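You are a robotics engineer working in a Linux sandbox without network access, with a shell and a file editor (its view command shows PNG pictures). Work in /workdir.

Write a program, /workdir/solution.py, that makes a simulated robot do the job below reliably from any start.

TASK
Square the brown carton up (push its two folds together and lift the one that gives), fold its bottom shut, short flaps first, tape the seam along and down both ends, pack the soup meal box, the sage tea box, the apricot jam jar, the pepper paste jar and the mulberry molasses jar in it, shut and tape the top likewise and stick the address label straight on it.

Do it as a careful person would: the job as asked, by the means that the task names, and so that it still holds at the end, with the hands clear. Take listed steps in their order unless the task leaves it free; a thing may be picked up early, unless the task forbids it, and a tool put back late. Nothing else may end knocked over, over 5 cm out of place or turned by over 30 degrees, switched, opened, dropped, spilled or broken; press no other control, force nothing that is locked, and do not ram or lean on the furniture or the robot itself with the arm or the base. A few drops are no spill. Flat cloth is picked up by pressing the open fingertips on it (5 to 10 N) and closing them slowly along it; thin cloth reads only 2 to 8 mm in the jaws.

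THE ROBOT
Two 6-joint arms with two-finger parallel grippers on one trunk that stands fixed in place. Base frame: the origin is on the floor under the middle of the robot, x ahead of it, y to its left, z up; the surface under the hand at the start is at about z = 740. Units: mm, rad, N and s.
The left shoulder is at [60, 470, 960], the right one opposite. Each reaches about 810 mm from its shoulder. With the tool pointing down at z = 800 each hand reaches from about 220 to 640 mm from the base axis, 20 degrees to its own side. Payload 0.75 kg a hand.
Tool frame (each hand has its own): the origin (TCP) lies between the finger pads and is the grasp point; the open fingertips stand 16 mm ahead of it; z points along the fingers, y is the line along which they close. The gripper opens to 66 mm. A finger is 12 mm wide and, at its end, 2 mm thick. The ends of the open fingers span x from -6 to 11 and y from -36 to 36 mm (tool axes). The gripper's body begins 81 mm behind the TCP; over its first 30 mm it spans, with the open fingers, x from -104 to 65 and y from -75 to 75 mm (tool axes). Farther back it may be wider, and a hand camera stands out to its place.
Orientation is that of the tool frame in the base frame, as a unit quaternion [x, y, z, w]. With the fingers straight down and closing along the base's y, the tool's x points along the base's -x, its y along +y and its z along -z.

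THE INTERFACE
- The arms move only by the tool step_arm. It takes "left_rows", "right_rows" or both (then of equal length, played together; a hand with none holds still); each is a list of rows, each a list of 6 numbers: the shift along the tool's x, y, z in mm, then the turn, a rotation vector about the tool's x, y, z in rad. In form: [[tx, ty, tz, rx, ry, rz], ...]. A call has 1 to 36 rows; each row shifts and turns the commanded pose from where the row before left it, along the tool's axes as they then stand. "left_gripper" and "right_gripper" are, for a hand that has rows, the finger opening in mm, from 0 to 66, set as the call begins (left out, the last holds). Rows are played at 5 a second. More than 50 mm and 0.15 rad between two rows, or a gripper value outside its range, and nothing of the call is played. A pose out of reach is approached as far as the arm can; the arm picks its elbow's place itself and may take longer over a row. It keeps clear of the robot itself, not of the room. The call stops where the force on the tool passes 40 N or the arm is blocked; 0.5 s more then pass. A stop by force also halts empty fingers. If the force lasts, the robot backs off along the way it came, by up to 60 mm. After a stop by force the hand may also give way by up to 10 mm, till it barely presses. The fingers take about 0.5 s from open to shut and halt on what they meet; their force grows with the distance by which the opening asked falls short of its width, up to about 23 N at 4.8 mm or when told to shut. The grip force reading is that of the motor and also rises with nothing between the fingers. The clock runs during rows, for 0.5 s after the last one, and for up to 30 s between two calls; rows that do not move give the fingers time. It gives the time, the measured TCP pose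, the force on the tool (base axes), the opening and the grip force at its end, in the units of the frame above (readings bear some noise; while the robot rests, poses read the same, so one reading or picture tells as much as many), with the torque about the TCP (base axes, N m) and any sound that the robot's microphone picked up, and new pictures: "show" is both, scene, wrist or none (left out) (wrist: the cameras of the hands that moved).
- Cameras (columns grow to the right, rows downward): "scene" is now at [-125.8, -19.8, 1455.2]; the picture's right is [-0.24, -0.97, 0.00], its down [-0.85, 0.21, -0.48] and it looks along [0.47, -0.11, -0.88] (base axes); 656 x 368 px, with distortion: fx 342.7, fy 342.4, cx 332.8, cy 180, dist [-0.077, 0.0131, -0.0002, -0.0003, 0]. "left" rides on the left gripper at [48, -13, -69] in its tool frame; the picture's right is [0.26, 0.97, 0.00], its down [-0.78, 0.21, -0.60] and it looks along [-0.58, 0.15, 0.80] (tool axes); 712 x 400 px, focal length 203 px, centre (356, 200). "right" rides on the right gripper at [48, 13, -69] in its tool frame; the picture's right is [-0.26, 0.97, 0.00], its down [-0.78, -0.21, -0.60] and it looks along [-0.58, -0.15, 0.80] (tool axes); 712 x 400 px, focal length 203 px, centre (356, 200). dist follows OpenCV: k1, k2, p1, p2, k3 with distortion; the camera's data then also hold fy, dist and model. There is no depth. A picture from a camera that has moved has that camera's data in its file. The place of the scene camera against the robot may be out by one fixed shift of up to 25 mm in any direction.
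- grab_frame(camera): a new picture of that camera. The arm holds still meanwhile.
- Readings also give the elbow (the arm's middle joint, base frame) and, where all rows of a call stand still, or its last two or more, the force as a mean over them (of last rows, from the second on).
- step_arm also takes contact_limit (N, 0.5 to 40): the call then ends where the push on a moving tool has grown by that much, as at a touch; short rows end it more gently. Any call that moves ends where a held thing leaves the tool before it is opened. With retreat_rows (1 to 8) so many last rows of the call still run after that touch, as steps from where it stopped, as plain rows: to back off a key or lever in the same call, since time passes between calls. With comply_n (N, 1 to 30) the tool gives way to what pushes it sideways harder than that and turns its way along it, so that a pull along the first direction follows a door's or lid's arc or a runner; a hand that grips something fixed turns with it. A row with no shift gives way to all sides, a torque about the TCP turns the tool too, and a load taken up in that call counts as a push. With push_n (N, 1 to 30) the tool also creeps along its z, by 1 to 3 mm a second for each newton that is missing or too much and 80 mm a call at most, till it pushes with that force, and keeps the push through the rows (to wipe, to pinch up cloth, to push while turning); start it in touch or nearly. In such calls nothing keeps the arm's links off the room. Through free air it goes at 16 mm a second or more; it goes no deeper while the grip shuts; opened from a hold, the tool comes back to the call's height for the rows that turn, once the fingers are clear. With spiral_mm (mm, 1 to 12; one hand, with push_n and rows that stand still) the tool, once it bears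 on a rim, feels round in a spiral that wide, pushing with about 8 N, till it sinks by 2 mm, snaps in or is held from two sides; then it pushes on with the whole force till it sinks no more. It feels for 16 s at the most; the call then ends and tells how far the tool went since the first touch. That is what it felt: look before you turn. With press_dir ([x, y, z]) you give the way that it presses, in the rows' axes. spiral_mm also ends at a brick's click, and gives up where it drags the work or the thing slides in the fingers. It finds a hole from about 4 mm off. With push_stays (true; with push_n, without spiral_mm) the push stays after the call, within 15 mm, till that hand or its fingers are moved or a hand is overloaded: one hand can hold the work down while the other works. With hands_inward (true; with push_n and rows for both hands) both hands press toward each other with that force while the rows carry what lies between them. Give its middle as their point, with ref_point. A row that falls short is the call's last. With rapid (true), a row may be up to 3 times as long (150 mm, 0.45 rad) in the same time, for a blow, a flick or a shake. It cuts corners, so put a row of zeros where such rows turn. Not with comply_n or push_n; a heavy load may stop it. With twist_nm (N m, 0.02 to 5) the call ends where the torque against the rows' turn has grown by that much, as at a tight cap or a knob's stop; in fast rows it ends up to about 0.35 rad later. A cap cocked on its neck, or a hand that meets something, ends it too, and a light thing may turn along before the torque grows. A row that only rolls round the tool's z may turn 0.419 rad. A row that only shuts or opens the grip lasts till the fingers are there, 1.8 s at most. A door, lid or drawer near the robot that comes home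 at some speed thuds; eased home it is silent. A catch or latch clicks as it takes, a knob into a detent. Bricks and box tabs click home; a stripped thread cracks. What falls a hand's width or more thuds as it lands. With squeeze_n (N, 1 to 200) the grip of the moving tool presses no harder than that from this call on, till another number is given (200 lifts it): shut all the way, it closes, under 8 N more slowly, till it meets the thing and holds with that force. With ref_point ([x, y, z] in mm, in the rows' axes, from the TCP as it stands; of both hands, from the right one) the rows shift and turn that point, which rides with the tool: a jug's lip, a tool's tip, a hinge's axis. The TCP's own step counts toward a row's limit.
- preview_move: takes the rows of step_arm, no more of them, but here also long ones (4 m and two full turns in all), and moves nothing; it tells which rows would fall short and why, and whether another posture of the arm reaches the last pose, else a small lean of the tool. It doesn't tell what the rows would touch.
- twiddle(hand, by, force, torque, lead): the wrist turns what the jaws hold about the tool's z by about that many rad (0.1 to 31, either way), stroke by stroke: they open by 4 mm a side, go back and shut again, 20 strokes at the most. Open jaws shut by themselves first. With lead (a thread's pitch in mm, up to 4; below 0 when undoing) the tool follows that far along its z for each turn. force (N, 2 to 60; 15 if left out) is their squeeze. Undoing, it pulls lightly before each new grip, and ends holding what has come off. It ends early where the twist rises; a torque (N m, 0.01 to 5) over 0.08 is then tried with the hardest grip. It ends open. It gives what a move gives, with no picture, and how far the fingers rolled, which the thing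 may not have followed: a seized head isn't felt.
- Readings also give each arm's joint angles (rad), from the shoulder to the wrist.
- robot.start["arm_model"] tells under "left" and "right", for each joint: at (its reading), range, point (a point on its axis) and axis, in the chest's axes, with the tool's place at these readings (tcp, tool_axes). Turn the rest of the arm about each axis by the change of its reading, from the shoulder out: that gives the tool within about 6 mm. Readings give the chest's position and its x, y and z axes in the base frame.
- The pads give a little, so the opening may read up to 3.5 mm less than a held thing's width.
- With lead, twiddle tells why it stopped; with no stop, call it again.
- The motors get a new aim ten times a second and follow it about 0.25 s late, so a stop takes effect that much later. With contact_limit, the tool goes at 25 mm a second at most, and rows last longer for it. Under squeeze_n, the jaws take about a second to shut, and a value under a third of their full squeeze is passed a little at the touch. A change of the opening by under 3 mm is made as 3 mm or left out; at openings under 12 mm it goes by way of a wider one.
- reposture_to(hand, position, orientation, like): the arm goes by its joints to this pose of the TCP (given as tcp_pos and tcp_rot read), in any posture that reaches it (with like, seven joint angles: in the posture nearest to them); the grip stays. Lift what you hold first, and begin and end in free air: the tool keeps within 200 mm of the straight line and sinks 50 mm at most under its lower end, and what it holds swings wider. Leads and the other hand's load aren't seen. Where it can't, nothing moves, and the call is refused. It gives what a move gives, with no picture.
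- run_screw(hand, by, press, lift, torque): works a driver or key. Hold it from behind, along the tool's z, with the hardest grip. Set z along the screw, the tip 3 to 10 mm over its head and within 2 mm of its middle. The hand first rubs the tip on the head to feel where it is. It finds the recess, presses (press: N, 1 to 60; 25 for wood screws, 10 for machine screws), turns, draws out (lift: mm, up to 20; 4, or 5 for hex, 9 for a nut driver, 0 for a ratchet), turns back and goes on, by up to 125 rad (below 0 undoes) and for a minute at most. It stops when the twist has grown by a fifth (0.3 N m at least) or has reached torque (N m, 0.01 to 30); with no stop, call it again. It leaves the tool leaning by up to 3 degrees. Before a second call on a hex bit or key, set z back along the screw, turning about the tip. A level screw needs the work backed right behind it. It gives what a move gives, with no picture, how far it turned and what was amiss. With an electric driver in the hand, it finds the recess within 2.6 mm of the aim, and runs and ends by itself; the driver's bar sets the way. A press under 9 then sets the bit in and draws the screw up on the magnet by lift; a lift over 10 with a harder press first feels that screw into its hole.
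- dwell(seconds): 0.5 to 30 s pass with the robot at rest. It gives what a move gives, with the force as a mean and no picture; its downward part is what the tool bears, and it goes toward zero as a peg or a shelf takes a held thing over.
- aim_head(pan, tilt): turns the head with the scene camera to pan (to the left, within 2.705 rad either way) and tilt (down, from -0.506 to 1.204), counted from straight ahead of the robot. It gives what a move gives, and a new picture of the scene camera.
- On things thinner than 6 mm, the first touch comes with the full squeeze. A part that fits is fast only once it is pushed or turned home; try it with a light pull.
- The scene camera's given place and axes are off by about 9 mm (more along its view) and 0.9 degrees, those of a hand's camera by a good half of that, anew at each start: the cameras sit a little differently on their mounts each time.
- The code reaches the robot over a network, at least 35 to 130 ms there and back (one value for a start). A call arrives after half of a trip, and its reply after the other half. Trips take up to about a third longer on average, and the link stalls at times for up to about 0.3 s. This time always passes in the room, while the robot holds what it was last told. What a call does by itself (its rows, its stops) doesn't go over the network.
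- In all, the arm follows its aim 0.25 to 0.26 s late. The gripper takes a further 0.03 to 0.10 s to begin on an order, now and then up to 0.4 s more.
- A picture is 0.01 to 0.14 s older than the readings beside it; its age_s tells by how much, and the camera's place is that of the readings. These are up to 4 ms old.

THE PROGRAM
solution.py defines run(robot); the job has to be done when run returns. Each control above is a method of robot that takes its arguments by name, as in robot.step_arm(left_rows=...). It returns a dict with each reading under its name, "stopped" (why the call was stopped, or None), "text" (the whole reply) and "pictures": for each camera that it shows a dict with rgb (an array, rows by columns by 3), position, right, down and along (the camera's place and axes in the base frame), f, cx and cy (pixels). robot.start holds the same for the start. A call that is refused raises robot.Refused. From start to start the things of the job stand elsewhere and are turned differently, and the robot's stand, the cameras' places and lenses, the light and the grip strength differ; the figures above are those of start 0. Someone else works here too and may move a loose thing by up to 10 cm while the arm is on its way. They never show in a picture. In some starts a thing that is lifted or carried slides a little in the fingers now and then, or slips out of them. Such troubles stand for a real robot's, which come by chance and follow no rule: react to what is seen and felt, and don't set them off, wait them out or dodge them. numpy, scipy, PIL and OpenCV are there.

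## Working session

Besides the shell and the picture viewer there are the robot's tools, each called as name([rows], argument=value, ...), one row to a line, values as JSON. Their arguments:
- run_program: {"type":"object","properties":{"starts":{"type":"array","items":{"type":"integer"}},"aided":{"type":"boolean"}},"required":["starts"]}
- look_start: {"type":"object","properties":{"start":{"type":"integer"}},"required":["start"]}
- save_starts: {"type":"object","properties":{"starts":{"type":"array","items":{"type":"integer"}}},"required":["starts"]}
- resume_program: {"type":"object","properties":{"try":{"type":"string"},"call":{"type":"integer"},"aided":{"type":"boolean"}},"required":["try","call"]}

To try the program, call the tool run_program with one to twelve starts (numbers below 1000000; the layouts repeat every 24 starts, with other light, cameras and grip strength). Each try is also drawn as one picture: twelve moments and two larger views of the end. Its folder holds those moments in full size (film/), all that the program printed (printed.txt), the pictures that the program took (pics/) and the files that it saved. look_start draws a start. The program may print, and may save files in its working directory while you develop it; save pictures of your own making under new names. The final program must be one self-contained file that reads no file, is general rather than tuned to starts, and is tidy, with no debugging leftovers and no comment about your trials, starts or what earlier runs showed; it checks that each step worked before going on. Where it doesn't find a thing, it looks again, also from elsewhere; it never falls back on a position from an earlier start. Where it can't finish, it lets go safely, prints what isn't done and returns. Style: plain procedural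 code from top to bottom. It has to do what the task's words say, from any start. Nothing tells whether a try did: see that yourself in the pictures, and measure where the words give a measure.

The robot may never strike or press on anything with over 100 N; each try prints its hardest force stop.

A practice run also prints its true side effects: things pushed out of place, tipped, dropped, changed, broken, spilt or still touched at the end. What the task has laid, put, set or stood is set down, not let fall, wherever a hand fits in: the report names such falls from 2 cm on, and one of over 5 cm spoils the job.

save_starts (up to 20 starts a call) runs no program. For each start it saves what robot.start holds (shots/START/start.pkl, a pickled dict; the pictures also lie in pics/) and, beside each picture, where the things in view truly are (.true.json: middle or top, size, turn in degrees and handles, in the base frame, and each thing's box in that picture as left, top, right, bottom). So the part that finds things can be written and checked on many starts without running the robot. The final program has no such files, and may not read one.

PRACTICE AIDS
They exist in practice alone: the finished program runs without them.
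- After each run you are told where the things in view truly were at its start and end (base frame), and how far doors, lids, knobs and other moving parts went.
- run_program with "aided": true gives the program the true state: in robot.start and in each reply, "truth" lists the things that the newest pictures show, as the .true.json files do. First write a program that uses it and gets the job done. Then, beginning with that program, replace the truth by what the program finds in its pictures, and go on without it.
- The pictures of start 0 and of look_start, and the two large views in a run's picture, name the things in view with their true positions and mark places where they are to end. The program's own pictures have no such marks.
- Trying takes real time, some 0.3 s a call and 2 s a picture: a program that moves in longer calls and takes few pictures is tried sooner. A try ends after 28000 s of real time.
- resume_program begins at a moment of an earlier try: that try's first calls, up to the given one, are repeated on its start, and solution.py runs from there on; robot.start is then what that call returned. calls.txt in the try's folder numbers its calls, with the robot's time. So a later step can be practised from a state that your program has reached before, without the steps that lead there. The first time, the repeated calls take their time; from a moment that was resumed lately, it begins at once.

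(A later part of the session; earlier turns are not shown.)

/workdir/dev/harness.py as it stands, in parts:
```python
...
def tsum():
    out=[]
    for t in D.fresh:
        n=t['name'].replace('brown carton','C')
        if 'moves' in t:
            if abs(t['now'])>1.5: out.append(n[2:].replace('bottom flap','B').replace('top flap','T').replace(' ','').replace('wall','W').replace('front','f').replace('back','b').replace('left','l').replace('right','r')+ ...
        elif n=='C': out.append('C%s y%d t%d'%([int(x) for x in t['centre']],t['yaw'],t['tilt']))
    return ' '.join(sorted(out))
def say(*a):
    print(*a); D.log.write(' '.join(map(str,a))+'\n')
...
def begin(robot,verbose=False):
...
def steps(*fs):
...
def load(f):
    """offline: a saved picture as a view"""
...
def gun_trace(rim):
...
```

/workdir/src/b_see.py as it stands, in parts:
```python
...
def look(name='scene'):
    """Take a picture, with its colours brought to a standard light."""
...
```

```bash
cd /workdir; cat src/g_tape.py src/h_pack.py src/z_run.py; cat dev/harness.py
```

```text
# ---------------------------------------------------------------- taping

# The gun's frame lies in the middle of its handle: x points to its head, z along the roller's axle.
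ROLLER = vec(232, -33.5, 0)
GUN_WEIGHT = 2.9


def gun_arc(place):
    """Poses that raise the lying gun's handle till the gun, turning between the fingers, hangs on its head."""
    return [(placed(vec(8 + 235 * (1 - cos(angle)), 0, TABLE + 28 + 235 * sin(angle)), *place),
             facing(place[2], 15 + 20 * angle / 90)) for angle in range(0, 96, 5)]


def take_gun():
    for _ in range(5):
        was = state.places['tape gun']
        travel('right', backed(gun_arc(was)[0], 130))
        set_grip('right', 66)
        place = find_gun(look('right'))
        if place is None:
            park('right')
            place = next((place for place in map(find_gun, views_from_elsewhere()) if place is not None), was)
        note_place('tape gun', place)
        if np.linalg.norm(place[:2] - was[:2]) > 20:
            continue
        arc = gun_arc(place)
        go('right', backed(arc[0], 40), step=20)
        settle('right')
        go('right', arc[0], step=8)
        set_grip('right', 0)
        if 17 < opening('right') < 28:
            state.load['right'] = GUN_WEIGHT, (0, 0, 0)
            go('right', arc[1:], step=15)
            nudge('right', (0, 0, 150), step=20)
            del state.things['tape gun']
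            return
        set_grip('right', 66)
        go('right', backed(arc[0], 130))
    raise Trouble('the tape gun cannot be picked up')


def measure_gun():
    """Note how the gun sits between the fingers: the middle of its handle and its axes, in the tool."""
    def seat(x, z, pitch, lean):
        return vec(x, 0, z), rot_y(pitch - 90) @ rot_z(lean)

    def model(figures):
        middle, axes = seat(*figures)
        return [(view, position + (middle + faces @ axes.T) @ tool.T, colour) for faces, colour in parts]

    parts = ((prism(circle(55, -24), 48) + vec(126, 24.5, 0), TAPE), (prism(circle(36, -26), 2) + vec(126, 24.5, 0), RED),
             (prism(oblong((-50, 60), (-10.5, 10.5), -14), 28), RED))
    go('right', (vec(380, -480, 1200), facing(0, 16)), step=25, turn=0.06)
    view, (position, tool) = look('right'), pose_now('right')
    figures, share = max((fit(model, (-10, 0, pitch, 0), (2.5, 6, 6, 2), (14, 7, 4, 3)) for pitch in (10, 17, 24)),
                         key=lambda result: result[1])
    if share < 0.25:
        raise Trouble('the tape gun is not in the hand as it should be')
    state.gun = seat(*figures[:3], 0)
    state.load['right'] = GUN_WEIGHT, state.gun[0] + state.gun[1] @ vec(115, 10, 0)


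def gun_aim(rim, along, height, lean, across=0, give=0, force=(0, 0)):
    """The right hand's aim that has the roller at a place by the seam, pushing to the right and up with a force.

    along counts from the carton's middle to the right, and the handle leans that way. Under load the gun
    leans by up to 8 degrees more or less than the hand: that is give.
    """
    frame, (middle, axes) = rot_z(state.carton[2]), state.gun
    turned = rot_x(-give)
    roller = turned @ (middle + axes @ ROLLER)
    tool = frame @ rot_x(lean) @ rot_y(90) @ (turned @ axes).T
    pose = tip_at(placed(vec(across, -along, rim + height), *state.carton), tool, roller)
    return pressing('right', pose, frame @ vec(0, -force[0], force[1]), roller)


def lead_gun(rim, hold, *stages, step=6):
    """Move the gun while the left hand, at hold, presses the carton down and bears the push on its ends."""
    pushes = [stage[5][0] if len(stage) > 5 else 0 for stage in stages]
    state.sounds = ''
    stop = move({'right': [gun_aim(rim, *stage) for stage in stages],
                 'left': [pressing('left', hold, rot_z(state.carton[2]) @ vec(0, 0.7 * push, -18)) for push in pushes]},
                step=step, turn=0.04)
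    if stop:
        raise Trouble('the tape gun has run into something')
    return state.sounds


def tape_seam(rim):
    _, angles = locate_carton(rim, vec(52, 88, 52, 88))
    hold = hold_shut(rim, angles[NEAR])
    locate_carton(rim, vec(90, 90, 52, 90))
    lead_gun(rim, hold, (150, 110, 30, 25), (-100, 100, 35, 25), (-150, 70, 35, 10), (-150, 0, 22, 6), (-142, -42, 11, 4), step=22)
    lead_gun(rim, hold, (-125, -42, 8, 4, 6, (5.5, 0)))
    lead_gun(rim, hold, (-125, -4, 12, 5, 6, (5.5, 0)))
    lead_gun(rim, hold, (-134, 4, 16, 6, 2), (-134, 35, 22, 12), (-130, 76, 26, 24), (-98, 76, 26, 24),
             *((-98, 14 + 76 * cos(a), 26, 82 - 76 * sin(a)) for a in (52, 65, 78, 90)))
    lead_gun(rim, hold, (-98, 15, 26, 4, 5, (0, -7)))
    lead_gun(rim, hold, (0, 15, 26, 3, 6, (1.5, -7)), (104, 15, 44, 3, 6, (1.5, -7)))
    middle = hold_pose(rim, radius=90, off=9)
    go('left', [raised(hold, 12), raised(middle, 12), middle], step=8)
    hold = middle
    lead_gun(rim, hold, (104, 15, 44, 3, 6, (0, -7)))
    lead_gun(rim, hold, (108, 20, 48, 0, 2), (142, 14, 55), (140, -15, 55))
    lead_gun(rim, hold, (125, -15, 55, -2, -6, (-5.5, 0)))
    lead_gun(rim, hold, (125, -35, 55, -4, -6, (-7, 0)))
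    lead_gun(rim, hold, (125, -58, 55, -4, -6, (-7, 0)))
    for lean in (47, 42, 38, 34):
        if 'snap' in lead_gun(rim, hold, (125, -58, lean, -4, -6, (-6, 0))):
            break
    lead_gun(rim, hold, (150, -50, lean, 0, -3), (200, 80, 25), step=15)
    lift_off(hold)


def put_gun_back():
    """Stand the gun on its head where it lay and lower its handle."""
    place = state.places['tape gun']
    arc = gun_arc(place)[::-1]
    go('right', [raised(arc[0], 130), raised(arc[0], 30)], step=25, turn=0.06)
    go('right', arc, step=12)
    state.load['right'] = NO_LOAD
    set_grip('right', 66)
    go('right', backed(arc[-1], 120))
    note_place('tape gun', place)
    park('right')


def end_view(hand, rim):
    """A picture of the end wall on a hand's side."""
    s = SIDE[hand]
    target = placed(vec(0, 113 * s, rim - 30), *state.carton)
    poses = [looking(hand, target + vec(x, y * s, z), target, vec(0, 0, 1) + vec(0, -s, 0))
             for z in (110, 150, 200) for y in (150, 120) for x in (-30, -70)]
    pose = next(pose for pose in poses if reachable(hand, [pose]) and clearance(hull(pose)) > 15)
    travel(hand, pose)
    set_grip(hand, 66)
    view = look(hand)
    park(hand)
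    return view


# ---------------------------------------------------------------- packing

FLOOR = TABLE + 7
# Where each of the goods goes down into the carton, where it is set down, and the yaw of the hand.
STOWAGE = {'soup meal box': ((0, -45), (0, -64, FLOOR), -90), 'sage tea box': ((0, -45), (0, -64, FLOOR + 28), -90),
           'apricot jam jar': ((0, 55), (0, 80, FLOOR), 90), 'pepper paste jar': ((28, 20), (40, 23, FLOOR), 0),
           'mulberry molasses jar': ((-29, 20), (-30, 22, FLOOR), 180)}


def push_carton(hand, y):
    """Slide the open carton along the table with two fingertips on its end wall."""
    s, start = SIDE[hand], state.carton

    def aim(part, off=0, force=0):
        place = start + part * (vec(start[0], y, 0) - start)
        pose = tip_at(placed(vec(0, s * (113 + off), TABLE + 55), *place), facing(place[2] - 90 * s, 70))
        return pressing(hand, pose, vec(0, -s * force, 0))

    travel(hand, raised(aim(0, 95), 40))
    set_grip(hand, 66)
    go(hand, [aim(0, 60), aim(0, 10)], step=15)
    go(hand, [aim(part, 0, 2) for part in np.linspace(0, 1, 6)], step=8)
    go(hand, [aim(1, 60), raised(aim(1, 95), 40)], step=15)
    state.carton = vec(start[0], y, 0)
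    note_carton(TOP_RIM + 40, 70)
    park(hand)
    locate_carton(TOP_RIM, SPREAD, loose=10)


def pack(name):
    """Put one of the goods into the open carton."""
    entry, (x, y, floor), yaw = STOWAGE[name]
    for _ in range(4):
        pitch = pick_up('left', name, packing_pitches(name))
        if pitch is None:
            raise Trouble(f'the {name} is out of reach')

        def held(x, y, floor):
            return holding_pose(name, *placed(vec(x, y, floor), *state.carton), state.carton[2] + yaw, pitch)

        if carry('left', name, held(entry[0], entry[1] + 15, TOP_RIM)):
            break
        find_again(name)
    else:
        raise Trouble(f'the {name} keeps slipping from the fingers')
    go('left', held(*entry, TOP_RIM + 8), step=15)
    settle('left'); look()
    go('left', [held(*entry, floor + 18), held(x, y, floor + 16)], step=8); look()
    go('left', held(x, y, floor - 3), step=4, contact_limit=8); look()
    state.load['left'] = NO_LOAD
    set_grip('left', 62)
    go('left', [raised(state.aim['left'], 40), held(entry[0], entry[1] + 15, TOP_RIM + 50)], step=15)
    del state.things[name]
    park('left')
    locate_carton(TOP_RIM, SPREAD, loose=10)


# ---------------------------------------------------------------- the job

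def start_up(robot):
    state.robot, state.reply, state.places, state.gains = robot, robot.start, {}, {}
    state.sounds = ''
    state.things = {'unknown': block((450, 0), 0, (250, 900), TABLE + 80), 'stand': block((100, 0), 0, (100, 700), 835)}
    state.errors = {'scene': np.zeros(7), 'left': np.zeros(12), 'right': np.zeros(12)}
    state.aim, state.order, state.senses, state.trim, state.load = {}, {}, {}, {}, {}
    for hand in SIDE:
        state.aim[hand], state.order[hand], state.load[hand] = pose_now(hand), pose_reading(hand), NO_LOAD
        state.senses[hand], state.trim[hand] = np.zeros(6), np.zeros(6)


def get_ready():
    park('left', 'right')
    call('aim_head', pan=-0.25, tilt=0.93)
"""development only: loads src/*.py as one module, logs, checkpoints"""
import sys,glob,os,pickle,json,types,time,traceback,re
import numpy as np, cv2
np.set_printoptions(precision=1,suppress=True,linewidth=220)
def build(): return ''.join(open(f).read() for f in sorted(glob.glob('/workdir/src/*.py')))
m=types.ModuleType('main'); sys.modules['main']=m
for f in sorted(glob.glob('/workdir/src/*.py')): exec(compile(open(f).read(),f,'exec'),m.__dict__)
from main import *
D=types.SimpleNamespace(marks=[],n=0,truth={},fresh=[],verbose=False,log=None)
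def T(n): return D.truth[n]
def C(n): return vec(*D.truth[n]['centre'])
def tsum():
    out=[]
    for t in D.fresh:
        n=t['name'].replace('brown carton','C')
        if 'moves' in t:
            if abs(t['now'])>1.5: out.append(n[2:].replace('bottom flap','B').replace('top flap','T').replace(' ','').replace('wall','W').replace('front','f').replace('back','b').replace('left','l').replace('right','r')+'%d'%t['now'])
        elif n=='C': out.append('C%s y%d t%d'%([int(x) for x in t['centre']],t['yaw'],t['tilt']))
    return ' '.join(sorted(out))
def say(*a):
    print(*a); D.log.write(' '.join(map(str,a))+'\n')
def note(*a): D.log.write(' '.join(map(str,a))+'\n')
class Proxy:
    def __init__(s,r): s.r=r; s.start=r.start; s.Refused=r.Refused
    def __getattr__(s,name):
        def f(**k):
            who=[x.name for x in traceback.extract_stack()[:-1] if '/src/' in x.filename and x.name not in('call','move','go','<lambda>')]
            D.n+=1
            try: r=getattr(s.r,name)(**k)
            except s.r.Refused as e: D.n-=1; note('#%d REFUSED'%D.n,who,str(e)[:200]); raise
            if r.get('truth') is not None and r.get('pictures'):
                D.fresh=r['truth']; D.truth.update({t['name']:t for t in r['truth']})
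            rd=r if 'time_s' in r else state.reply
            for c,p in (r.get('pictures') or {}).items():
                cv2.imwrite(f'im/{D.n:03d}{c[0]}.png',p['rgb'][:,:,::-1])
                pickle.dump(dict(data={a:b for a,b in p.items() if a!='rgb'},read={a:b for a,b in rd.items() if a not in('pictures','truth','arm_model')},truth=r.get('truth'),known=dict(D.truth),errors=state.errors,things=state.things,gains=state.gains),open(f'im/{D.n:03d}{c[0]}.pkl','wb'))
            line='#%d %s'%(D.n,'.'.join(who[-2:]) or name)
            for h in SIDE:
                if h+'_rows' in k or k.get('hand')==h:
                    p=forward(h,np.delete(rd[h+'_joint angles'],2)+state.errors[h][:6])[0]
                    line+=' %s%s F%s w%.0f'%(h[0],p.round().astype(int),np.round(rd[h+'_ft_force']).astype(int),rd[h+'_gripper_width'])
            line+=''.join(' '+l for l in r['text'].split('\n') if l.startswith('heard'))
            if r.get('stopped'): line+=' STOP '+str(r['stopped'])[:70]
            if r.get('pictures'): line+=' '+tsum()
            odd=r.get('stopped') and 'as much as was asked' not in r['text']
            (say if odd or (D.verbose and name!='dwell') else note)(line)
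            return r
        return f
def checkpoint(name):
    d={k:v for k,v in vars(state).items() if k not in('robot','reply')}
    pickle.dump(dict(state=d,n=D.n,truth=D.truth,t=state.reply['time_s'],q=np.r_[joint_readings('left'),joint_readings('right')]),open('st/%04d.pkl'%D.n,'wb'))
    note('== %s: call %d'%(name,D.n)); D.marks.append('%s %d'%(name,D.n))
def begin(robot,verbose=False):
    os.makedirs('im',exist_ok=True); os.makedirs('st',exist_ok=True); D.log=open('log.txt','w',buffering=1); D.verbose=verbose
    m.start_up(Proxy(robot)); D.n=0
    D.truth={t['name']:t for t in robot.start.get('truth') or []}
    if robot.start['time_s']>0:
        q=np.r_[joint_readings('left'),joint_readings('right')]
        for f in sorted(glob.glob('/workdir/runs/*/st/*.pkl'),reverse=True):
            if int(f.split('/')[3][:3])<79: continue
            s=pickle.load(open(f,'rb'))
            if abs(s['t']-robot.start['time_s'])<0.6 and np.abs(s['q']-q).max()<0.01:
                vars(state).update(s['state']); D.n=s['n']; D.truth=s['truth']
                L=[l.split() for l in open(f.split('/st/')[0]+'/calls.txt') if l[0].isdigit()]
                D.n=int(min(L,key=lambda l:abs(float(l[1])-robot.start['time_s'])+0.001*abs(int(l[0])-s['n']))[0]); return
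        raise SystemExit('no checkpoint')
def steps(*fs):
    for f in fs:
        f,*a=f if isinstance(f,tuple) else (f,)
        t=time.process_time()
        try: f(*a)
        except Exception as e:
            say('FAILED',f.__name__,repr(e),[(x.name,x.lineno) for x in traceback.extract_tb(e.__traceback__)][1:]); checkpoint('failed'); look(); print(' | '.join(D.marks)); return False
        checkpoint(f.__name__)
    print(' | '.join(D.marks)); return True
def away():
    state.robot.r.aim_head(pan=2.6,tilt=-0.4)
def load(f):
    """offline: a saved picture as a view"""
    d=pickle.load(open(f[:-4]+'.pkl','rb')); name={'s':'scene','l':'left','r':'right'}[f[-5]]
    class R:
        def grab_frame(s,camera): return dict(d['read'],pictures={name:dict(d['data'],rgb=cv2.imread(f)[:,:,::-1])})
        def dwell(s,**k): return d['read']
    state.sounds=''; state.robot=R(); state.reply=d['read']; state.errors=d['errors']; state.things=d['things']; D.truth=d['known']; D.fresh=d['truth'] or []
    if d.get('gains'): state.gains=dict(d['gains'])
    elif getattr(D,'dir',None)!=os.path.dirname(f): state.gains={}
    D.dir=os.path.dirname(f)
    return look(name)
def bgr(v): return np.uint8(np.clip(v.shot.rgb[:,:,::-1],0,255)).copy()
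def sheet(ims,cols,scale=1,name='/workdir/tmp/m.png'):
    ims=[cv2.resize(i,None,fx=scale,fy=scale,interpolation=cv2.INTER_AREA if scale<1 else cv2.INTER_CUBIC) for i in ims]
    H,Wd=max(i.shape[0] for i in ims),max(i.shape[1] for i in ims); ims=[np.pad(i,((0,H-i.shape[0]),(0,Wd-i.shape[1]),(0,0))) for i in ims]
    ims+=[ims[0]*0]*(-len(ims)%cols); cv2.imwrite(name,np.vstack([np.hstack(ims[i:i+cols]) for i in range(0,len(ims),cols)]))
def dots(im,v,P,col=(0,255,255),s=1):
    for u in project(v,np.reshape(P,(-1,3)))*s:
        if 0<=u[0]<im.shape[1] and 0<=u[1]<im.shape[0]: im[int(u[1]),int(u[0])]=col
def pics(run,pat='*'): return sorted(glob.glob('/workdir/runs/%s/im/%s.png'%(run,pat)))
def terr():
    """errors of the noted places against the truth"""
    out=[]
    for n,p in state.places.items():
        k={'flat carton':'brown carton','tape gun':'red tape gun','label':'address label'}.get(n,n)
        if k not in D.truth: continue
        t=T(k); c=vec(*(t['handles'][0] if 'gun' in k else t['centre'])); e=p[:2]-c[:2]
        a=wrap(p[2]-t['yaw']-(90 if n in('flat carton','label') else 0),180)
        out.append('%s(%.0f,%.0f%s)'%(n[:4],*e,'' if 'jar' in n else ',%.0f'%a))
    return ' '.join(out)

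_move=m.move
def _logged(ways,**k):
    r=_move(ways,**k)
    note('      lag',*[(pose_now(h)[0]-state.aim[h][0]).round().astype(int) for h in ways])
    if getattr(D,'trace',None): D.trace(ways)
    return r
m.move=move=_logged

def cerr():
    """the noted carton place against the truth"""
    F={t['name'][13:]:t for t in D.fresh if t['name'].startswith('brown carton ')}
    if 'inside' in F and D.truth['brown carton'] in D.fresh:
        t=D.truth['brown carton']; c=vec(*(F['inside']['top'] if t['tilt']>45 else t['centre']))
        return 'cerr %s'%np.round([*(state.carton[:2]-c[:2]),wrap(state.carton[2]-t['yaw']-90,180)],1)
    return 'cerr ?'
_locate=m.locate_carton
def _loc(*a,**k):
    r=_locate(*a,**k); note('      carton',state.carton.round(),'skew %.0f'%r[0],r[1].round(),cerr()); return r
m.locate_carton=locate_carton=_loc

def gun_truth():
    """gun frame at the handle's middle, in the tool, from the truth"""
    t=T('red tape gun'); p,R=pose_now('right')
    hc=R.T@(vec(*t['handles'][0])-p); d=unit(R.T@(vec(*t['centre'])-vec(*t['handles'][0])))
    y=vec(0,1,0); z=unit(np.cross(d,y)); n=np.cross(z,d); a=np.arctan2(17,90.7)
    x=d*np.cos(a)-n*np.sin(a); G=np.column_stack([x,np.cross(z,x),z])
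    return hc,G
def gun_say():
    if not any(t['name']=='red tape gun' for t in D.fresh): return 'no gun'
    h,G=gun_truth(); return 'gun %s pitch %.1f give %.1f roller %s'%(h.round(1),np.degrees(np.arctan2(G[0,0],G[2,0])),np.degrees(np.arcsin(G[1,0])),(h+G@ROLLER).round())

def gun_trace(rim):
    def f(ways):
        if len(ways)<2: return
        heard=[l for l in state.reply['text'].split('\n') if l.startswith('heard')]; w=opening('right'); rp=state.reply
        look()
        out='#%d T%.2f L%.0f %s'%(D.n,rp['right_ft_torque'][0],rp['left_ft_force'][2],' '.join(heard))
        if any(t['name']=='red tape gun' for t in D.fresh):
            h,G=gun_truth(); p,R=pose_now('right'); Z=rot_z(state.carton[2]); o=Z.T@(p+R@(h+G@ROLLER)-vec(*state.carton[:2],rim)); a=(Z.T@R@G)[:,0]
            out+=' u%.0f z%.0f x%.0f lean%.0f give%.0f pitch%.0f'%(-o[1],o[2],o[0],np.degrees(np.arctan2(a[1],-a[2])),-np.degrees(np.arcsin(G[1,0])),np.degrees(np.arctan2(G[0,0],G[2,0])))
        say(out,' '.join(tsum().split()[:4]) if 'C[' in tsum() else '')
    D.trace=f
```

```bash
cd /workdir; cat src/d_goods.py; cat dev/dry.py; cat tmp/v.py
```

```text
# ---------------------------------------------------------------- picking and placing

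def holding_pose(name, x, y, floor, yaw, pitch):
    """The hand's pose round one of the goods that stands at x, y on a floor."""
    return vec(x, y, floor + (50 if name in JARS else 25 + 16 * (cos(pitch) - 1) + 6 * abs(sin(pitch)))), facing(yaw, pitch)


def merit(hand, name, pose):
    """How much room the open hand has on its way in to a pose; negative if it cannot get there."""
    way = [backed(pose, by) for by in (0, 30, 60, 100)]
    if not reachable(hand, way + [raised(pose, 120)]):
        return -100
    joints = inverse(hand, pose)
    return min(22, *(clearance(hull(step), [name]) for step in way)) - 2 * abs(joints[3]) - abs(joints[5])


def best_grasp(hand, name, pitches):
    """The merit, yaw and pitch of the best way to take a thing."""
    x, y, yaw = state.places[name]
    return max((merit(hand, name, holding_pose(name, x, y, TABLE, turn, pitch)) - 0.15 * abs(pitch - pitches[0]), turn, pitch)
               for pitch in pitches for turn in (range(-180, 180, 15) if name in JARS else (yaw - 90, yaw + 90)))


def other_things(name):
    return [thing for other, thing in state.things.items() if other != name]


def find_again(name):
    """Look all over the table for one of the goods that is not where it was."""
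    park('left', 'right')
    for view in views_from_elsewhere():
        place = find_good(view, name, but=other_things(name))
        if place is not None:
            return note_place(name, place)
    raise Trouble(f'the {name} is nowhere to be seen')


def is_holding(hand, name):
    return abs(opening(hand) - GOODS[name][0] + 1) < 5


def pick_up(hand, name, pitches):
    """Take one of the goods off the table; tells the pitch at which it is held, or None if it cannot be had."""
    for _ in range(5):
        worth, yaw, pitch = best_grasp(hand, name, pitches)
        if worth < -5:
            return None
        was = state.places[name]
        travel(hand, backed(holding_pose(name, *was[:2], TABLE, yaw, pitch), 100))
        if opening(hand) < 64:
            set_grip(hand, 66)
        place = find_good(look(hand), name, was, other_things(name))
        if place is None:
            find_again(name)
            continue
        note_place(name, place)
        turn = 0 if name in JARS else wrap(place[2] - was[2], 180)
        pose = holding_pose(name, *place[:2], TABLE, yaw + turn, pitch)
        if np.linalg.norm(place[:2] - was[:2]) > 20 or abs(turn) > 15 or not reachable(hand, [pose], room=0.03):
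            continue
        go(hand, backed(pose, 45), step=25)
        settle(hand)
        go(hand, backed(pose, 38), step=5)
        if not go(hand, pose, step=5, contact_limit=12):
            set_grip(hand, 0)
            if is_holding(hand, name):
                state.load[hand] = 1.5 if name in JARS else 0.5, (0, 0, 0)
                return pitch
            set_grip(hand, 66)
        go(hand, backed(pose, 100), step=20)
    raise Trouble(f'the {name} cannot be picked up')


def carry(hand, name, pose):
    """Take what the hand holds to just above a pose, no higher than need be; tells if it is still held."""
    start, joints = pose_now(hand), joints_now(hand)
    load = circle(28, -50) if name in JARS else circle(48, -20)
    turn = wrap(heading(pose[1][:, 1]) - heading(start[1][:, 1]))
    for height, whole in itertools.product(range(30, 220, 15), (turn, turn - 360 * np.sign(turn))):
        way = [(vec(*(start[0] + part * (pose[0] - start[0]))[:2], start[0][2] + height), rot_z(part * whole) @ start[1])
               for part in np.linspace(0, 1, 25)]
        way[-1] = way[-1][0], pose[1]
        if (way[-1][0][2] > pose[0][2] + 25 and reachable(hand, way, joints, 0.03)
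                and min(clearance(np.vstack([hull(step, 52), step[0] + load]), [name]) for step in way) > 10):
            go(hand, way, step=25)
            return is_holding(hand, name)
    raise Trouble(f'there is no way to carry the {name}')


def set_down(hand, pose):
    """Lower what the hand holds to a pose, let go and withdraw."""
    go(hand, raised(pose, 24), step=15)
    settle(hand)
    go(hand, raised(pose, 16), step=4)
    go(hand, raised(pose, -2), step=4, contact_limit=8)
    state.load[hand] = NO_LOAD
    set_grip(hand, 62)
    go(hand, raised(state.aim[hand], 75), step=15)


def free_spots(name, xs, ys):
    """Places on the table's top for one of the goods, with the room that each has."""
    things = other_things(name) + [block(state.places[box], state.places[box][2], (62, 15), 0)
                                   for box in GOODS if box not in JARS + [name]]
    spots = []
    for x, y in itertools.product(xs, ys):
        room = min(beside(vec(x, y, 0), thing) for thing in things) - GOODS[name][1] / 2
        if x > state.table_front + 50 and room > 8:
            spots.append((room, x, y))
    return spots


def shift_good(hand, name, xs, ys):
    """Move one of the goods to the roomiest of some places; tells if it is there now."""
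    pitch = pick_up(hand, name, (0, 10, 20, 30, 40, -10, -20))
    if pitch is None:
        return False
    spots = sorted(free_spots(name, xs, ys), key=lambda spot: -min(spot[0], 45) - 0.1 * spot[2] * SIDE[hand])[:12]
    _, x, y, yaw = max((merit(hand, name, holding_pose(name, x, y, TABLE, yaw, pitch)) - 0.5 * k, x, y, yaw)
                       for k, (_, x, y) in enumerate(spots + [(0, *state.places[name][:2])]) for yaw in range(-180, 180, 30))
    pose = holding_pose(name, x, y, TABLE, yaw, pitch)
    if not carry(hand, name, pose):
        find_again(name)
        return False
    set_down(hand, pose)
    note_place(name, (x, y, yaw + 90))
    return True


def clear_goods():
    """Move the goods out of the way of the work on the carton, to where the left hand can take them."""
    for attempt in range(14):
        astray = [name for name in GOODS if state.places[name][1] < 208]
        if not astray:
            astray = [name for name in GOODS if attempt < 8 and best_grasp('left', name, packing_pitches(name))[0] < 0]
        if not astray:
            return park('left')
        worth, name = max((best_grasp('left', name, (0, 10, 20, 30, 40))[0], name) for name in astray)
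        if worth > -3:
            shift_good('left', name, range(260, 561, 20), range(215, 346, 13))
        else:
            park('left')
            shift_good('right', name, range(280, 461, 20), range(-40, 101, 20))
            park('right')
    raise Trouble('the goods cannot be moved out of the way')


def packing_pitches(name):
    return (5,) if name in JARS else (20,)
"""development only: runs motion code on an ideal robot from a checkpoint, to catch reach errors"""
from harness import *
import harness
class Fake:
    class Refused(Exception): pass
    def __init__(s,q): s.q={'left':q[:6].copy(),'right':q[6:].copy()}; s.w={'left':66,'right':66}; s.n=0; s.worst={}
    def reply(s):
        r=dict(time_s=0,stopped=None,text='')
        for h in SIDE:
            p,R=forward(h,s.q[h]); r.update({h+'_joint angles':np.insert(s.q[h],2,0),h+'_tcp_pos':p,h+'_tcp_rot':Rotation.from_matrix(R).as_quat(),h+'_gripper_width':s.w[h],h+'_ft_force':np.zeros(3)})
        return r
    def see(s,h):
        who=[x.name for x in traceback.extract_stack() if '/src/' in x.filename][0]
        q=s.q[h]+state.errors[h][:6]; P=forward(h,q); k=(who,h); w=s.worst.setdefault(k,[0,9,999,''])
        w[:2]=max(w[0],np.linalg.norm(P[0]-HAND*P[1][:,2]-shoulder(h))),min(w[1],joint_room(s.q[h]))
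        H=hull(P,s.w[h])
        for n,t in [*state.things.items(),('table',block((500,0),0,(900,900),TABLE))]:
            d=np.maximum(beside(H,t),H[:,2]-t.top)
            if n not in ('carton',*getattr(D,'but',())) and d.min()<w[2]: w[2:]=d.min(),'%s@%s'%(n[:5],H[d.argmin()].round().astype(int))
    def step_arm(s,**k):
        s.n+=1
        for h in SIDE:
            if h+'_gripper' in k: s.w[h]=max(k[h+'_gripper'],s.held.get(h,0)) if hasattr(s,'held') else k[h+'_gripper']
            p,R=state.order[h]
            for r in k.get(h+'_rows',[]):
                assert np.linalg.norm(r[:3])<=50 and np.linalg.norm(r[3:])<=0.15,('row too long',r)
                p,R=p+R@r[:3],R@matrix_of(r[3:]); q=inverse(h,(p,R),s.q[h])
                if q is None: print('order out of reach',h,p); continue
                s.q[h]=q; s.see(h)
        return s.reply()
    def reposture_to(s,hand,like,**k): s.n+=1; s.q[hand]=np.delete(like,2); s.see(hand); return s.reply()
    def __getattr__(s,n):
        if n=='held': raise AttributeError
        return lambda **k:s.reply()
def start(path,**stubs):
    s=pickle.load(open(path,'rb')); state.sounds=''; vars(state).update(s['state']); state.robot=Fake(s['q']); state.reply=state.robot.reply()
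    D.log=open('/dev/null','w'); m.look=lambda *a:None; m.settle=lambda *a,**k:None
    m.locate_carton=lambda rim,upper=OPEN,*a,**k:(0,upper)
    for k,v in stubs.items(): setattr(m,k,v)
def run(*fs):
    for f in fs:
        f,*a=f if isinstance(f,tuple) else (f,)
        try: f(*a)
        except Exception as e: print('FAILED',f.__name__,repr(e),[(x.name,x.lineno) for x in traceback.extract_tb(e.__traceback__)][1:]); break
    print(state.robot.n,'calls',' | '.join('%s %s reach %.0f room %.2f clear %.0f %s'%(*k,*w) for k,w in state.robot.worst.items())); state.robot.worst={}
import sys; sys.path.insert(0,'/workdir/dev')
from harness import *
# v.py run cols scale x0 x1 y0 y1 n n n
a=sys.argv; cols,sc=int(a[2]),float(a[3]); x0,x1,y0,y1=map(int,a[4:8]); ims=[]
for n in a[8:]:
    k=int(n.rstrip('slr')); f=min(pics(a[1]+'*','*'+('s' if n.isdigit() else n[-1])),key=lambda f:abs(int(os.path.basename(f)[:-5])-k)); n=os.path.basename(f)[:-4]; im=cv2.imread(f)
    im=im[y0:y1,x0:x1].copy() if f[-5]=='s' else cv2.resize(im,(x1-x0,y1-y0),interpolation=cv2.INTER_AREA)
    cv2.putText(im,n,(2,10),0,0.35,(255,255,255)); ims.append(im)
sheet(ims,cols,sc)
```

View /workdir/tmp/m.png

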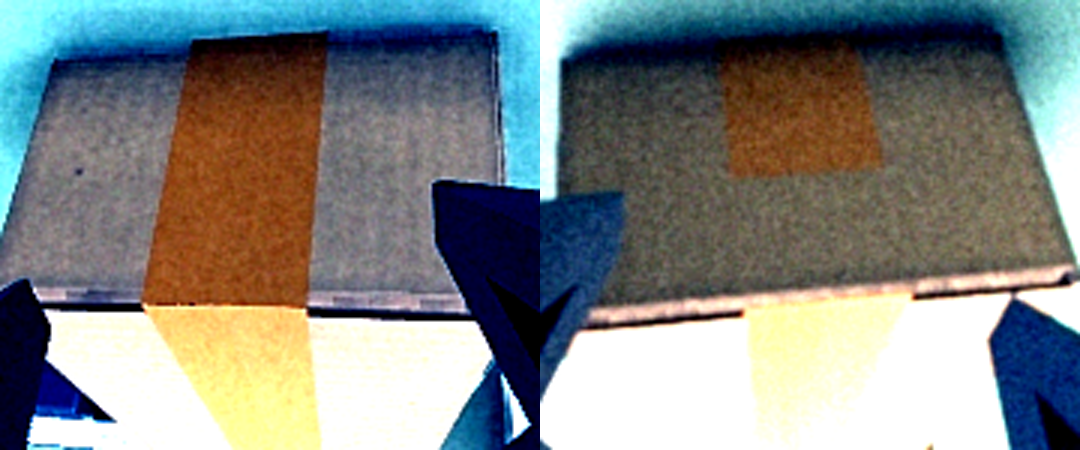

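```bash
cd /workdir; cat > solution.py <<'E'
import sys; sys.path.insert(0,'/workdir/dev')
from harness import *
def run(robot):
    begin(robot)
    steps(spread_flaps,*[(pack,n) for n in GOODS],(push_carton,'left',-180),(fold_shut,TOP_RIM))
    look(); say(tsum())
E
grep -n "371\|372" runs/102_start0/calls.txt | head -3; python3 - <<'E'
import pickle,glob,json
s=pickle.load(open('/workdir/runs/108_start0/st/0612.pkl','rb'))
for n,t in s['truth'].items():
    if 'label' in n or 'feed' in n or 'leaf' in n or 'place' in n: print(t)
print(list(s['truth']))
print(s['state']['places'], s['state']['carton'])
E
```

```text
228:228 372.6 s step_arm
229:229 372.7 s grab_frame
371:371 681.0 s step_arm
{'name': 'address label', 'centre': [520.0, -15.0, 815.0], 'size': [76.0, 114.0, 0.0], 'yaw': -90.0, 'tilt': 0, 'foot_top_z': [814.0, 816.0]}
{'name': 'label feeder', 'centre': [546.0, -15.0, 777.0], 'size': [120.0, 118.0, 75.0], 'yaw': -90.0, 'tilt': 0, 'foot_top_z': [740.0, 815.0]}
{'name': 'leaflet', 'centre': [769.0, -300.0, 873.0], 'size': [420.0, 193.0, 265.0], 'yaw': -90.0, 'tilt': 0, 'foot_top_z': [740.0, 1005.0]}
['brown carton', 'soup meal box', 'brown carton inside', 'sage tea box', 'apricot jam jar', 'pepper paste jar', 'mulberry molasses jar', 'address label', 'brown carton left bottom flap', 'brown carton left wall', 'brown carton front bottom flap', 'brown carton left top flap', 'brown carton front top flap', 'label feeder', 'brown carton back bottom flap', 'brown carton back wall', 'red tape gun', 'brown carton back top flap', 'brown carton right bottom flap', 'brown carton right wall', 'brown carton right top flap', 'leaflet']
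{'flat carton': array([ 325.32856114, -211.07856397,   -0.61919535]), 'tape gun': array([ 331.14462434, -633.88427733,    9.66681881]), 'label': array([526.14104687, -12.24588845,   4.22957261]), 'apricot jam jar': array([3.98397055e+02, 3.47353121e+02, 1.10677369e-04]), 'pepper paste jar': array([3.38491308e+02, 2.53581251e+02, 6.19731950e-04]), 'mulberry molasses jar': array([2.80132403e+02, 3.45149998e+02, 4.76488920e-04]), 'sage tea box': array([540.38467626, 343.79612808, -89.94087902]), 'soup meal box': array([442.54545094, 212.38563684,  60.28805079])} [ 359.5064888  -186.76076541    3.17936991]
```

resume_program(try="102_start0", call=371, aided=true)

```text
start 0: the program crashed; ended at 681 s after 0 calls; force stops 0; side effects: none; picture: runs/110_start0/film.png
truly, at the start (base frame, mm): brown carton middle [395.0, -225.0, 742.0], turned -90.0 degrees; soup meal box middle [424.0, 32.0, 754.0], turned -46.0 degrees; brown carton inside top [350.0, -225.0, 818.0], turned -90.0 degrees; sage tea box middle [385.0, 181.0, 753.0], turned 118.0 degrees; apricot jam jar middle [268.0, 204.0, 770.0], turned 156.0 degrees; pepper paste jar middle [531.0, 94.0, 770.0], turned 77.0 degrees; mulberry molasses jar middle [290.0, 120.0, 770.0], turned -90.0 degrees; address label middle [520.0, -15.0, 815.0], turned -90.0 degrees; brown carton left bottom flap middle [310.0, -190.0, 748.0], turned to 0.0 degrees (shut 90.0, open 0.0); brown carton left wall middle [395.0, -190.0, 748.0], turned to 2.0 degrees (shut 90.0, open 0.0); brown carton front bottom flap middle [306.0, -225.0, 742.0], turned to 0.0 degrees (shut 90.0, open 0.0); brown carton left top flap middle [480.0, -190.0, 748.0], turned to 0.0 degrees (shut 90.0, open 0.0);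 brown carton front top flap middle [484.0, -225.0, 742.0], turned to 0.0 degrees (shut 90.0, open 0.0); label feeder middle [546.0, -15.0, 777.0], turned -90.0 degrees; brown carton back bottom flap middle [306.0, -375.0, 751.0], turned to 0.0 degrees (shut 90.0, open 0.0); brown carton back wall middle [395.0, -375.0, 751.0], turned to 178.0 degrees (shut 90.0, open 0.0)
truly, at the end (base frame, mm): brown carton middle [421.0, -29.0, 792.0], turned -91.0 degrees; soup meal box middle [440.0, 211.0, 754.0], turned 60.0 degrees; brown carton inside top [344.0, -28.0, 748.0], turned -91.0 degrees; sage tea box middle [537.0, 342.0, 753.0], turned 90.0 degrees; apricot jam jar middle [396.0, 345.0, 770.0], turned 126.0 degrees; pepper paste jar middle [335.0, 252.0, 770.0], turned 122.0 degrees; mulberry molasses jar middle [277.0, 343.0, 770.0], turned -30.0 degrees; address label middle [520.0, -15.0, 815.0], turned -90.0 degrees; brown carton front top flap middle [423.0, -29.0, 881.0], turned to -2.3 degrees (shut 90.0, open 0.0); brown carton right top flap middle [343.0, -140.0, 877.0], turned to -0.0 degrees (shut 90.0, open 0.0); brown carton left top flap middle [346.0, 84.0, 877.0], turned to 0.0 degrees (shut 90.0, open 0.0); brown carton back top flap middle [268.0, -27.0, 881.0], turned to 1.2 degrees (shut 90.0, open 0.0); brown carton right wall middle [343.0, -140.0, 792.0], turned to 89.6 degrees (shut 90.0, open 0.0); brown carton front bottom flap middle [383.0, -28.0, 742.0], turned to 90.2 degrees (shut 90.0, open 0.0); label feeder middle [546.0, -15.0, 777.0], turned -90.0 degrees; brown carton left wall middle [346.0, 84.0, 792.0], turned to 89.6 degrees (shut 90.0, open 0.0)
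truly, parts that move: brown carton left bottom flap turns from 90 (shut) to 0 (open) degrees: 0 at the start, 0 to 90 on the way, 89.9 at the end; brown carton left wall turns from 90 (shut) to 0 (open) degrees: 2 at the start, 2 to 89.7 on the way, 89.6 at the end; brown carton front bottom flap turns from 90 (shut) to 0 (open) degrees: 0 at the start, 0 to 90.3 on the way, 90.2 at the end; brown carton left top flap turns from 90 (shut) to 0 (open) degrees: 0 at the start, 0 to 0 on the way, 0 at the end; brown carton front top flap turns from 90 (shut) to 0 (open) degrees: 0 at the start, -15.7 to 0 on the way, -2.3 at the end; brown carton back bottom flap turns from 90 (shut) to 0 (open) degrees: 0 at the start, 0 to 90.3 on the way, 90.2 at the end; brown carton back wall turns from 90 (shut) to 0 (open) degrees: 178 at the start, 90.4 to 178 on the way, 90.4 at the end; brown carton right wall turns from 90 (shut) to 0 (open) degrees: 89.6 at the start, 89.6 to 89.6 on the way, 89.6 at the end
no checkpoint
```

```bash
cd /workdir; ls runs/102_start0/st; grep "==" runs/102_start0/log.txt; python3 - <<'E'
import pickle,glob
for f in sorted(glob.glob('/workdir/runs/102_start0/st/*.pkl')):
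    s=pickle.load(open(f,'rb')); print(f,s['t'],s['n'])
E
sed -n '369,378p' runs/102_start0/calls.txt
```

```text
0359.pkl
0371.pkl
0395.pkl
== turn_over: call 359
== stand_up: call 371
== spread_flaps: call 395
/workdir/runs/102_start0/st/0359.pkl 659.2 359
/workdir/runs/102_start0/st/0371.pkl 683.3 371
/workdir/runs/102_start0/st/0395.pkl 780.9 395
369 678.2 s grab_frame
370 679.6 s step_arm
371 681.0 s step_arm
372 683.3 s reposture_to
373 683.4 s grab_frame
374 685.9 s reposture_to
375 687.5 s step_arm
376 689.5 s reposture_to
377 691.3 s step_arm
378 692.9 s step_arm
```

resume_program(try="102_start0", call=372, aided=true)

```text
start 0: the program ran to its end; ended at 1037 s after 181 calls; force stops 0; side effects: none; picture: runs/111_start0/film.png
truly, at the start (base frame, mm): brown carton middle [395.0, -225.0, 742.0], turned -90.0 degrees; soup meal box middle [424.0, 32.0, 754.0], turned -46.0 degrees; brown carton inside top [350.0, -225.0, 818.0], turned -90.0 degrees; sage tea box middle [385.0, 181.0, 753.0], turned 118.0 degrees; apricot jam jar middle [268.0, 204.0, 770.0], turned 156.0 degrees; pepper paste jar middle [531.0, 94.0, 770.0], turned 77.0 degrees; mulberry molasses jar middle [290.0, 120.0, 770.0], turned -90.0 degrees; address label middle [520.0, -15.0, 815.0], turned -90.0 degrees; brown carton left bottom flap middle [310.0, -190.0, 748.0], turned to 0.0 degrees (shut 90.0, open 0.0); brown carton left wall middle [395.0, -190.0, 748.0], turned to 2.0 degrees (shut 90.0, open 0.0); brown carton front bottom flap middle [306.0, -225.0, 742.0], turned to 0.0 degrees (shut 90.0, open 0.0); brown carton left top flap middle [480.0, -190.0, 748.0], turned to 0.0 degrees (shut 90.0, open 0.0); brown carton front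 top flap middle [484.0, -225.0, 742.0], turned to 0.0 degrees (shut 90.0, open 0.0); label feeder middle [546.0, -15.0, 777.0], turned -90.0 degrees; brown carton back bottom flap middle [306.0, -375.0, 751.0], turned to 0.0 degrees (shut 90.0, open 0.0); brown carton back wall middle [395.0, -375.0, 751.0], turned to 178.0 degrees (shut 90.0, open 0.0)
truly, at the end (base frame, mm): brown carton middle [433.0, -184.0, 792.0], turned -87.0 degrees; pepper paste jar middle [395.0, -169.0, 776.0], turned 171.0 degrees; mulberry molasses jar middle [323.0, -172.0, 776.0], turned 169.0 degrees; address label middle [520.0, -15.0, 815.0], turned -90.0 degrees; red tape gun middle [414.0, -604.0, 769.0], turned 10.0 degrees; brown carton right top flap middle [361.0, -262.0, 841.0], turned to 87.1 degrees (shut 90.0, open 0.0); brown carton right wall middle [363.0, -300.0, 792.0], turned to 89.6 degrees (shut 90.0, open 0.0); brown carton back top flap middle [309.0, -192.0, 868.0], turned to 49.4 degrees (shut 90.0, open 0.0)
truly, parts that move: brown carton left bottom flap turns from 90 (shut) to 0 (open) degrees: 0 at the start, 0 to 89.9 on the way, 89.7 at the end; brown carton left wall turns from 90 (shut) to 0 (open) degrees: 2 at the start, 2 to 89.6 on the way, 89.6 at the end; brown carton front bottom flap turns from 90 (shut) to 0 (open) degrees: 0 at the start, 0 to 90.2 on the way, 90 at the end; brown carton left top flap turns from 90 (shut) to 0 (open) degrees: 0 at the start, -105.5 to 107.2 on the way, 86.9 at the end; brown carton front top flap turns from 90 (shut) to 0 (open) degrees: 0 at the start, -102.3 to 90.3 on the way, 47.1 at the end; brown carton back bottom flap turns from 90 (shut) to 0 (open) degrees: 0 at the start, 0 to 90.1 on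 the way, 90 at the end; brown carton back wall turns from 90 (shut) to 0 (open) degrees: 178 at the start, 90.4 to 178 on the way, 90.4 at the end; brown carton right top flap turns from 90 (shut) to 0 (open) degrees: -0 at the start, -105 to 105.8 on the way, 87.1 at the end
spread_flaps 394 | pack 414 | pack 433 | pack 456 | pack 478 | pack 498 | push_carton 505 | fold_shut 552
C[433, -184, 792] y-87 t90 bT49 rT87
```

```bash
cd /workdir; grep -E "look|carton|==" runs/111_start0/log.txt | grep -v "^#.*\(park\|travel\|swing\)" | sed -E 's/(b|f|l|r)(B|W)[0-9]+ ?//g' | cut -c1-150 | awk 'NR<16 || NR>62'; python3 tmp/v.py 111 4 1.3 250 480 100 330 378 393 412 431 454 476 496 552
```

```text
#373 views_from_elsewhere.look C[421, -29, 792] y-91 t90
      carton [345. -27.  -1.] skew 0 [ 0. -1. -6. -1.] cerr [0.7 0.8 0.5]
#379 spread_flaps.look C[421, -29, 792] y-91 t90 fT-2 lT-4 rT-4 
#381 spread_flaps.look C[421, -30, 792] y-91 t90 lT-105 rT-105 
#388 spread_flaps.look C[421, -30, 792] y-91 t90 fT-2 lT-53 rT-52 
#390 spread_flaps.look C[418, -25, 792] y-89 t90 bT-96 fT-102 
#394 views_from_elsewhere.look C[418, -26, 792] y-89 t90 rT-52
      carton [342. -26.   1.] skew 0 [-47. -52. -49. -52.] cerr [0.9 0.5 0.1]
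== spread_flaps: call 394
#397 pick_up.look
#398 pick_up.look C[418, -26, 792] y-89 t90 fT-51 lT-53 
#406 pack.look C[418, -26, 792] y-89 t90 bT-48 fT-51 rT-52 
#408 pack.look C[418, -26, 792] y-89 t90 fT-51 rT-52 
#410 pack.look C[418, -26, 792] y-89 t89 fT-51 rT-52 
#414 views_from_elsewhere.look C[420, -26, 792] y-89 t90 rT-52
#526 fold_short_flaps.look C[421, -183, 792] y-90 t90 bT46 fT-13 lT88 rT89
#528 fold_short_flaps.look C[430, -181, 792] y-87 t90 bT41 fT-13 lT85 rT86
#530 fold_short_flaps.look C[430, -181, 792] y-87 t90 bT90 fT-13 lT90 rT90
#536 views_from_elsewhere.look C[430, -181, 792] y-87 t90 bT44 rT86
      carton [ 355. -186.    3.] skew 0 [ 44.  88. -18.  88.] cerr ?
#545 bend_long_flaps.look C[433, -184, 792] y-87 t90 bT90 fT90 lT90 rT90
#552 views_from_elsewhere.look C[433, -184, 792] y-87 t90 bT49 rT87
      carton [ 359. -188.    4.] skew 1 [50. 90. 51. 90.] cerr ?
== fold_shut: call 552
#553 look C[433, -184, 792] y-87 t90 bT49 rT87
```

```bash
cd /workdir; cat > solution.py <<'E'
import sys; sys.path.insert(0,'/workdir/dev')
from harness import *
def trace():
    gun_trace(TOP_RIM)
def run(robot):
    begin(robot)
    steps(take_gun,measure_gun,trace,(tape_seam,TOP_RIM))
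E
sed -n '550,556p' runs/111_start0/calls.txt; python3 -c "
import pickle;print(pickle.load(open('/workdir/runs/111_start0/st/0552.pkl','rb'))['t'])"; sed -E 's/(b|f|l|r)(B|W)[0-9]+ ?//g' runs/111_start0/log.txt | grep -E "pack.look|STOP|heard" | cut -c1-140
```

```text
550 1034.0 s step_arm
551 1036.9 s reposture_to
552 1037.0 s grab_frame
553 1037.3 s grab_frame
1036.9
#406 pack.look C[418, -26, 792] y-89 t90 bT-48 fT-51 rT-52 
#408 pack.look C[418, -26, 792] y-89 t90 fT-51 rT-52 
#409 pack l[346 -91 778] F[-2  2  2] w52 STOP stopped in row 5 (left hand): the force on the tool changed by as much
#410 pack.look C[418, -26, 792] y-89 t89 fT-51 rT-52 
#425 pack.look C[420, -26, 792] y-89 t90 bT-48 fT-51 rT-52 
#427 pack.look C[420, -26, 792] y-89 t90 bT-48 fT-51 rT-52 
#429 pack.look C[420, -26, 792] y-89 t90 bT-48 fT-51 rT-52 
#448 pack.look C[420, -26, 792] y-89 t90 bT-48 fT-51 lT-53 
#450 pack.look C[420, -26, 792] y-89 t90 bT-48 fT-51 lT-53 
#451 pack l[343  54 797] F[0 0 1] w51 STOP stopped in row 5 (left hand): the force on the tool changed by as much
#452 pack.look C[420, -26, 792] y-89 t90 bT-48 fT-51 lT-53 
#470 pack.look C[420, -26, 792] y-89 t90 bT-48 fT-51 lT-53 rT-52
#472 pack.look C[420, -26, 792] y-89 t90 fT-51 lT-53 
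#474 pack.look C[420, -26, 792] y-89 t90 fT-51 
#490 pack.look C[420, -26, 792] y-89 t90 bT-48 fT-51 lT-53 rT-52
#492 pack.look C[420, -26, 792] y-89 t90 bT-48 lT-53 
#493 pack l[311  -5 795] F[ 3 -5  2] w51 STOP stopped in row 5 (left hand): the force on the tool changed by as much
#494 pack.look C[420, -26, 792] y-89 t90 bT-48 lT-53 
```

View /workdir/tmp/m.png

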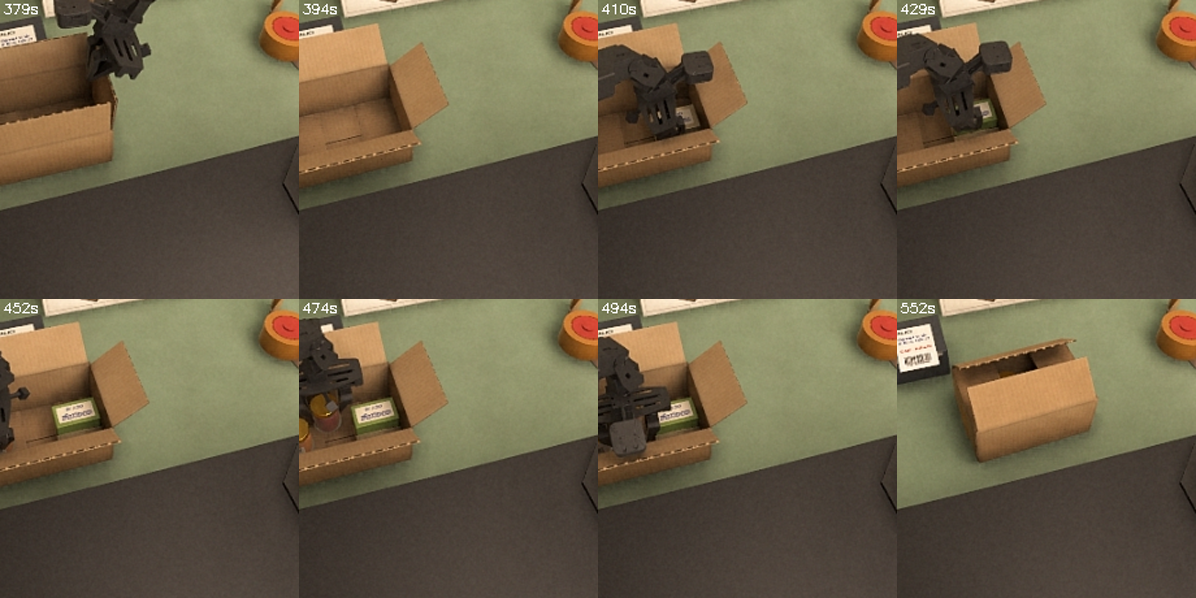

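resume_program(try="111_start0", call=552, aided=true)

```text
start 0: the program crashed; ended at 1037 s after 0 calls; force stops 0; side effects: none; picture: runs/112_start0/film.png
truly, at the start (base frame, mm): brown carton middle [395.0, -225.0, 742.0], turned -90.0 degrees; soup meal box middle [424.0, 32.0, 754.0], turned -46.0 degrees; brown carton inside top [350.0, -225.0, 818.0], turned -90.0 degrees; sage tea box middle [385.0, 181.0, 753.0], turned 118.0 degrees; apricot jam jar middle [268.0, 204.0, 770.0], turned 156.0 degrees; pepper paste jar middle [531.0, 94.0, 770.0], turned 77.0 degrees; mulberry molasses jar middle [290.0, 120.0, 770.0], turned -90.0 degrees; address label middle [520.0, -15.0, 815.0], turned -90.0 degrees; brown carton left bottom flap middle [310.0, -190.0, 748.0], turned to 0.0 degrees (shut 90.0, open 0.0); brown carton left wall middle [395.0, -190.0, 748.0], turned to 2.0 degrees (shut 90.0, open 0.0); brown carton front bottom flap middle [306.0, -225.0, 742.0], turned to 0.0 degrees (shut 90.0, open 0.0); brown carton left top flap middle [480.0, -190.0, 748.0], turned to 0.0 degrees (shut 90.0, open 0.0); brown carton front top flap middle [484.0, -225.0, 742.0], turned to 0.0 degrees (shut 90.0, open 0.0); label feeder middle [546.0, -15.0, 777.0], turned -90.0 degrees; brown carton back bottom flap middle [306.0, -375.0, 751.0], turned to 0.0 degrees (shut 90.0, open 0.0); brown carton back wall middle [395.0, -375.0, 751.0], turned to 178.0 degrees (shut 90.0, open 0.0)
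truly, at the end (base frame, mm): brown carton middle [431.0, -183.0, 792.0], turned -87.0 degrees; soup meal box middle [360.0, -251.0, 761.0], turned 3.0 degrees; sage tea box middle [361.0, -255.0, 788.0], turned 7.0 degrees; apricot jam jar middle [349.0, -103.0, 778.0], turned -130.0 degrees; pepper paste jar middle [393.0, -168.0, 776.0], turned 171.0 degrees; address label middle [520.0, -15.0, 815.0], turned -90.0 degrees; red tape gun middle [414.0, -604.0, 769.0], turned 10.0 degrees; brown carton right top flap middle [358.0, -261.0, 841.0], turned to 87.1 degrees (shut 90.0, open 0.0); brown carton right wall middle [360.0, -299.0, 792.0], turned to 89.6 degrees (shut 90.0, open 0.0); brown carton back top flap middle [307.0, -190.0, 868.0], turned to 49.4 degrees (shut 90.0, open 0.0)
truly, parts that move: brown carton left bottom flap turns from 90 (shut) to 0 (open) degrees: 0 at the start, 0 to 89.9 on the way, 89.7 at the end; brown carton left wall turns from 90 (shut) to 0 (open) degrees: 2 at the start, 2 to 89.6 on the way, 89.6 at the end; brown carton front bottom flap turns from 90 (shut) to 0 (open) degrees: 0 at the start, 0 to 90.2 on the way, 90.1 at the end; brown carton left top flap turns from 90 (shut) to 0 (open) degrees: 0 at the start, -105.5 to 105.6 on the way, 86.9 at the end; brown carton front top flap turns from 90 (shut) to 0 (open) degrees: 0 at the start, -102.3 to 90.3 on the way, 47 at the end; brown carton back bottom flap turns from 90 (shut) to 0 (open) degrees: 0 at the start, 0 to 90.1 on the way, 90 at the end; brown carton back wall turns from 90 (shut) to 0 (open) degrees: 178 at the start, 90.4 to 178 on the way, 90.4 at the end; brown carton right top flap turns from 90 (shut) to 0 (open) degrees: -0 at the start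, -105 to 105.8 on the way, 87.1 at the end
no checkpoint
```

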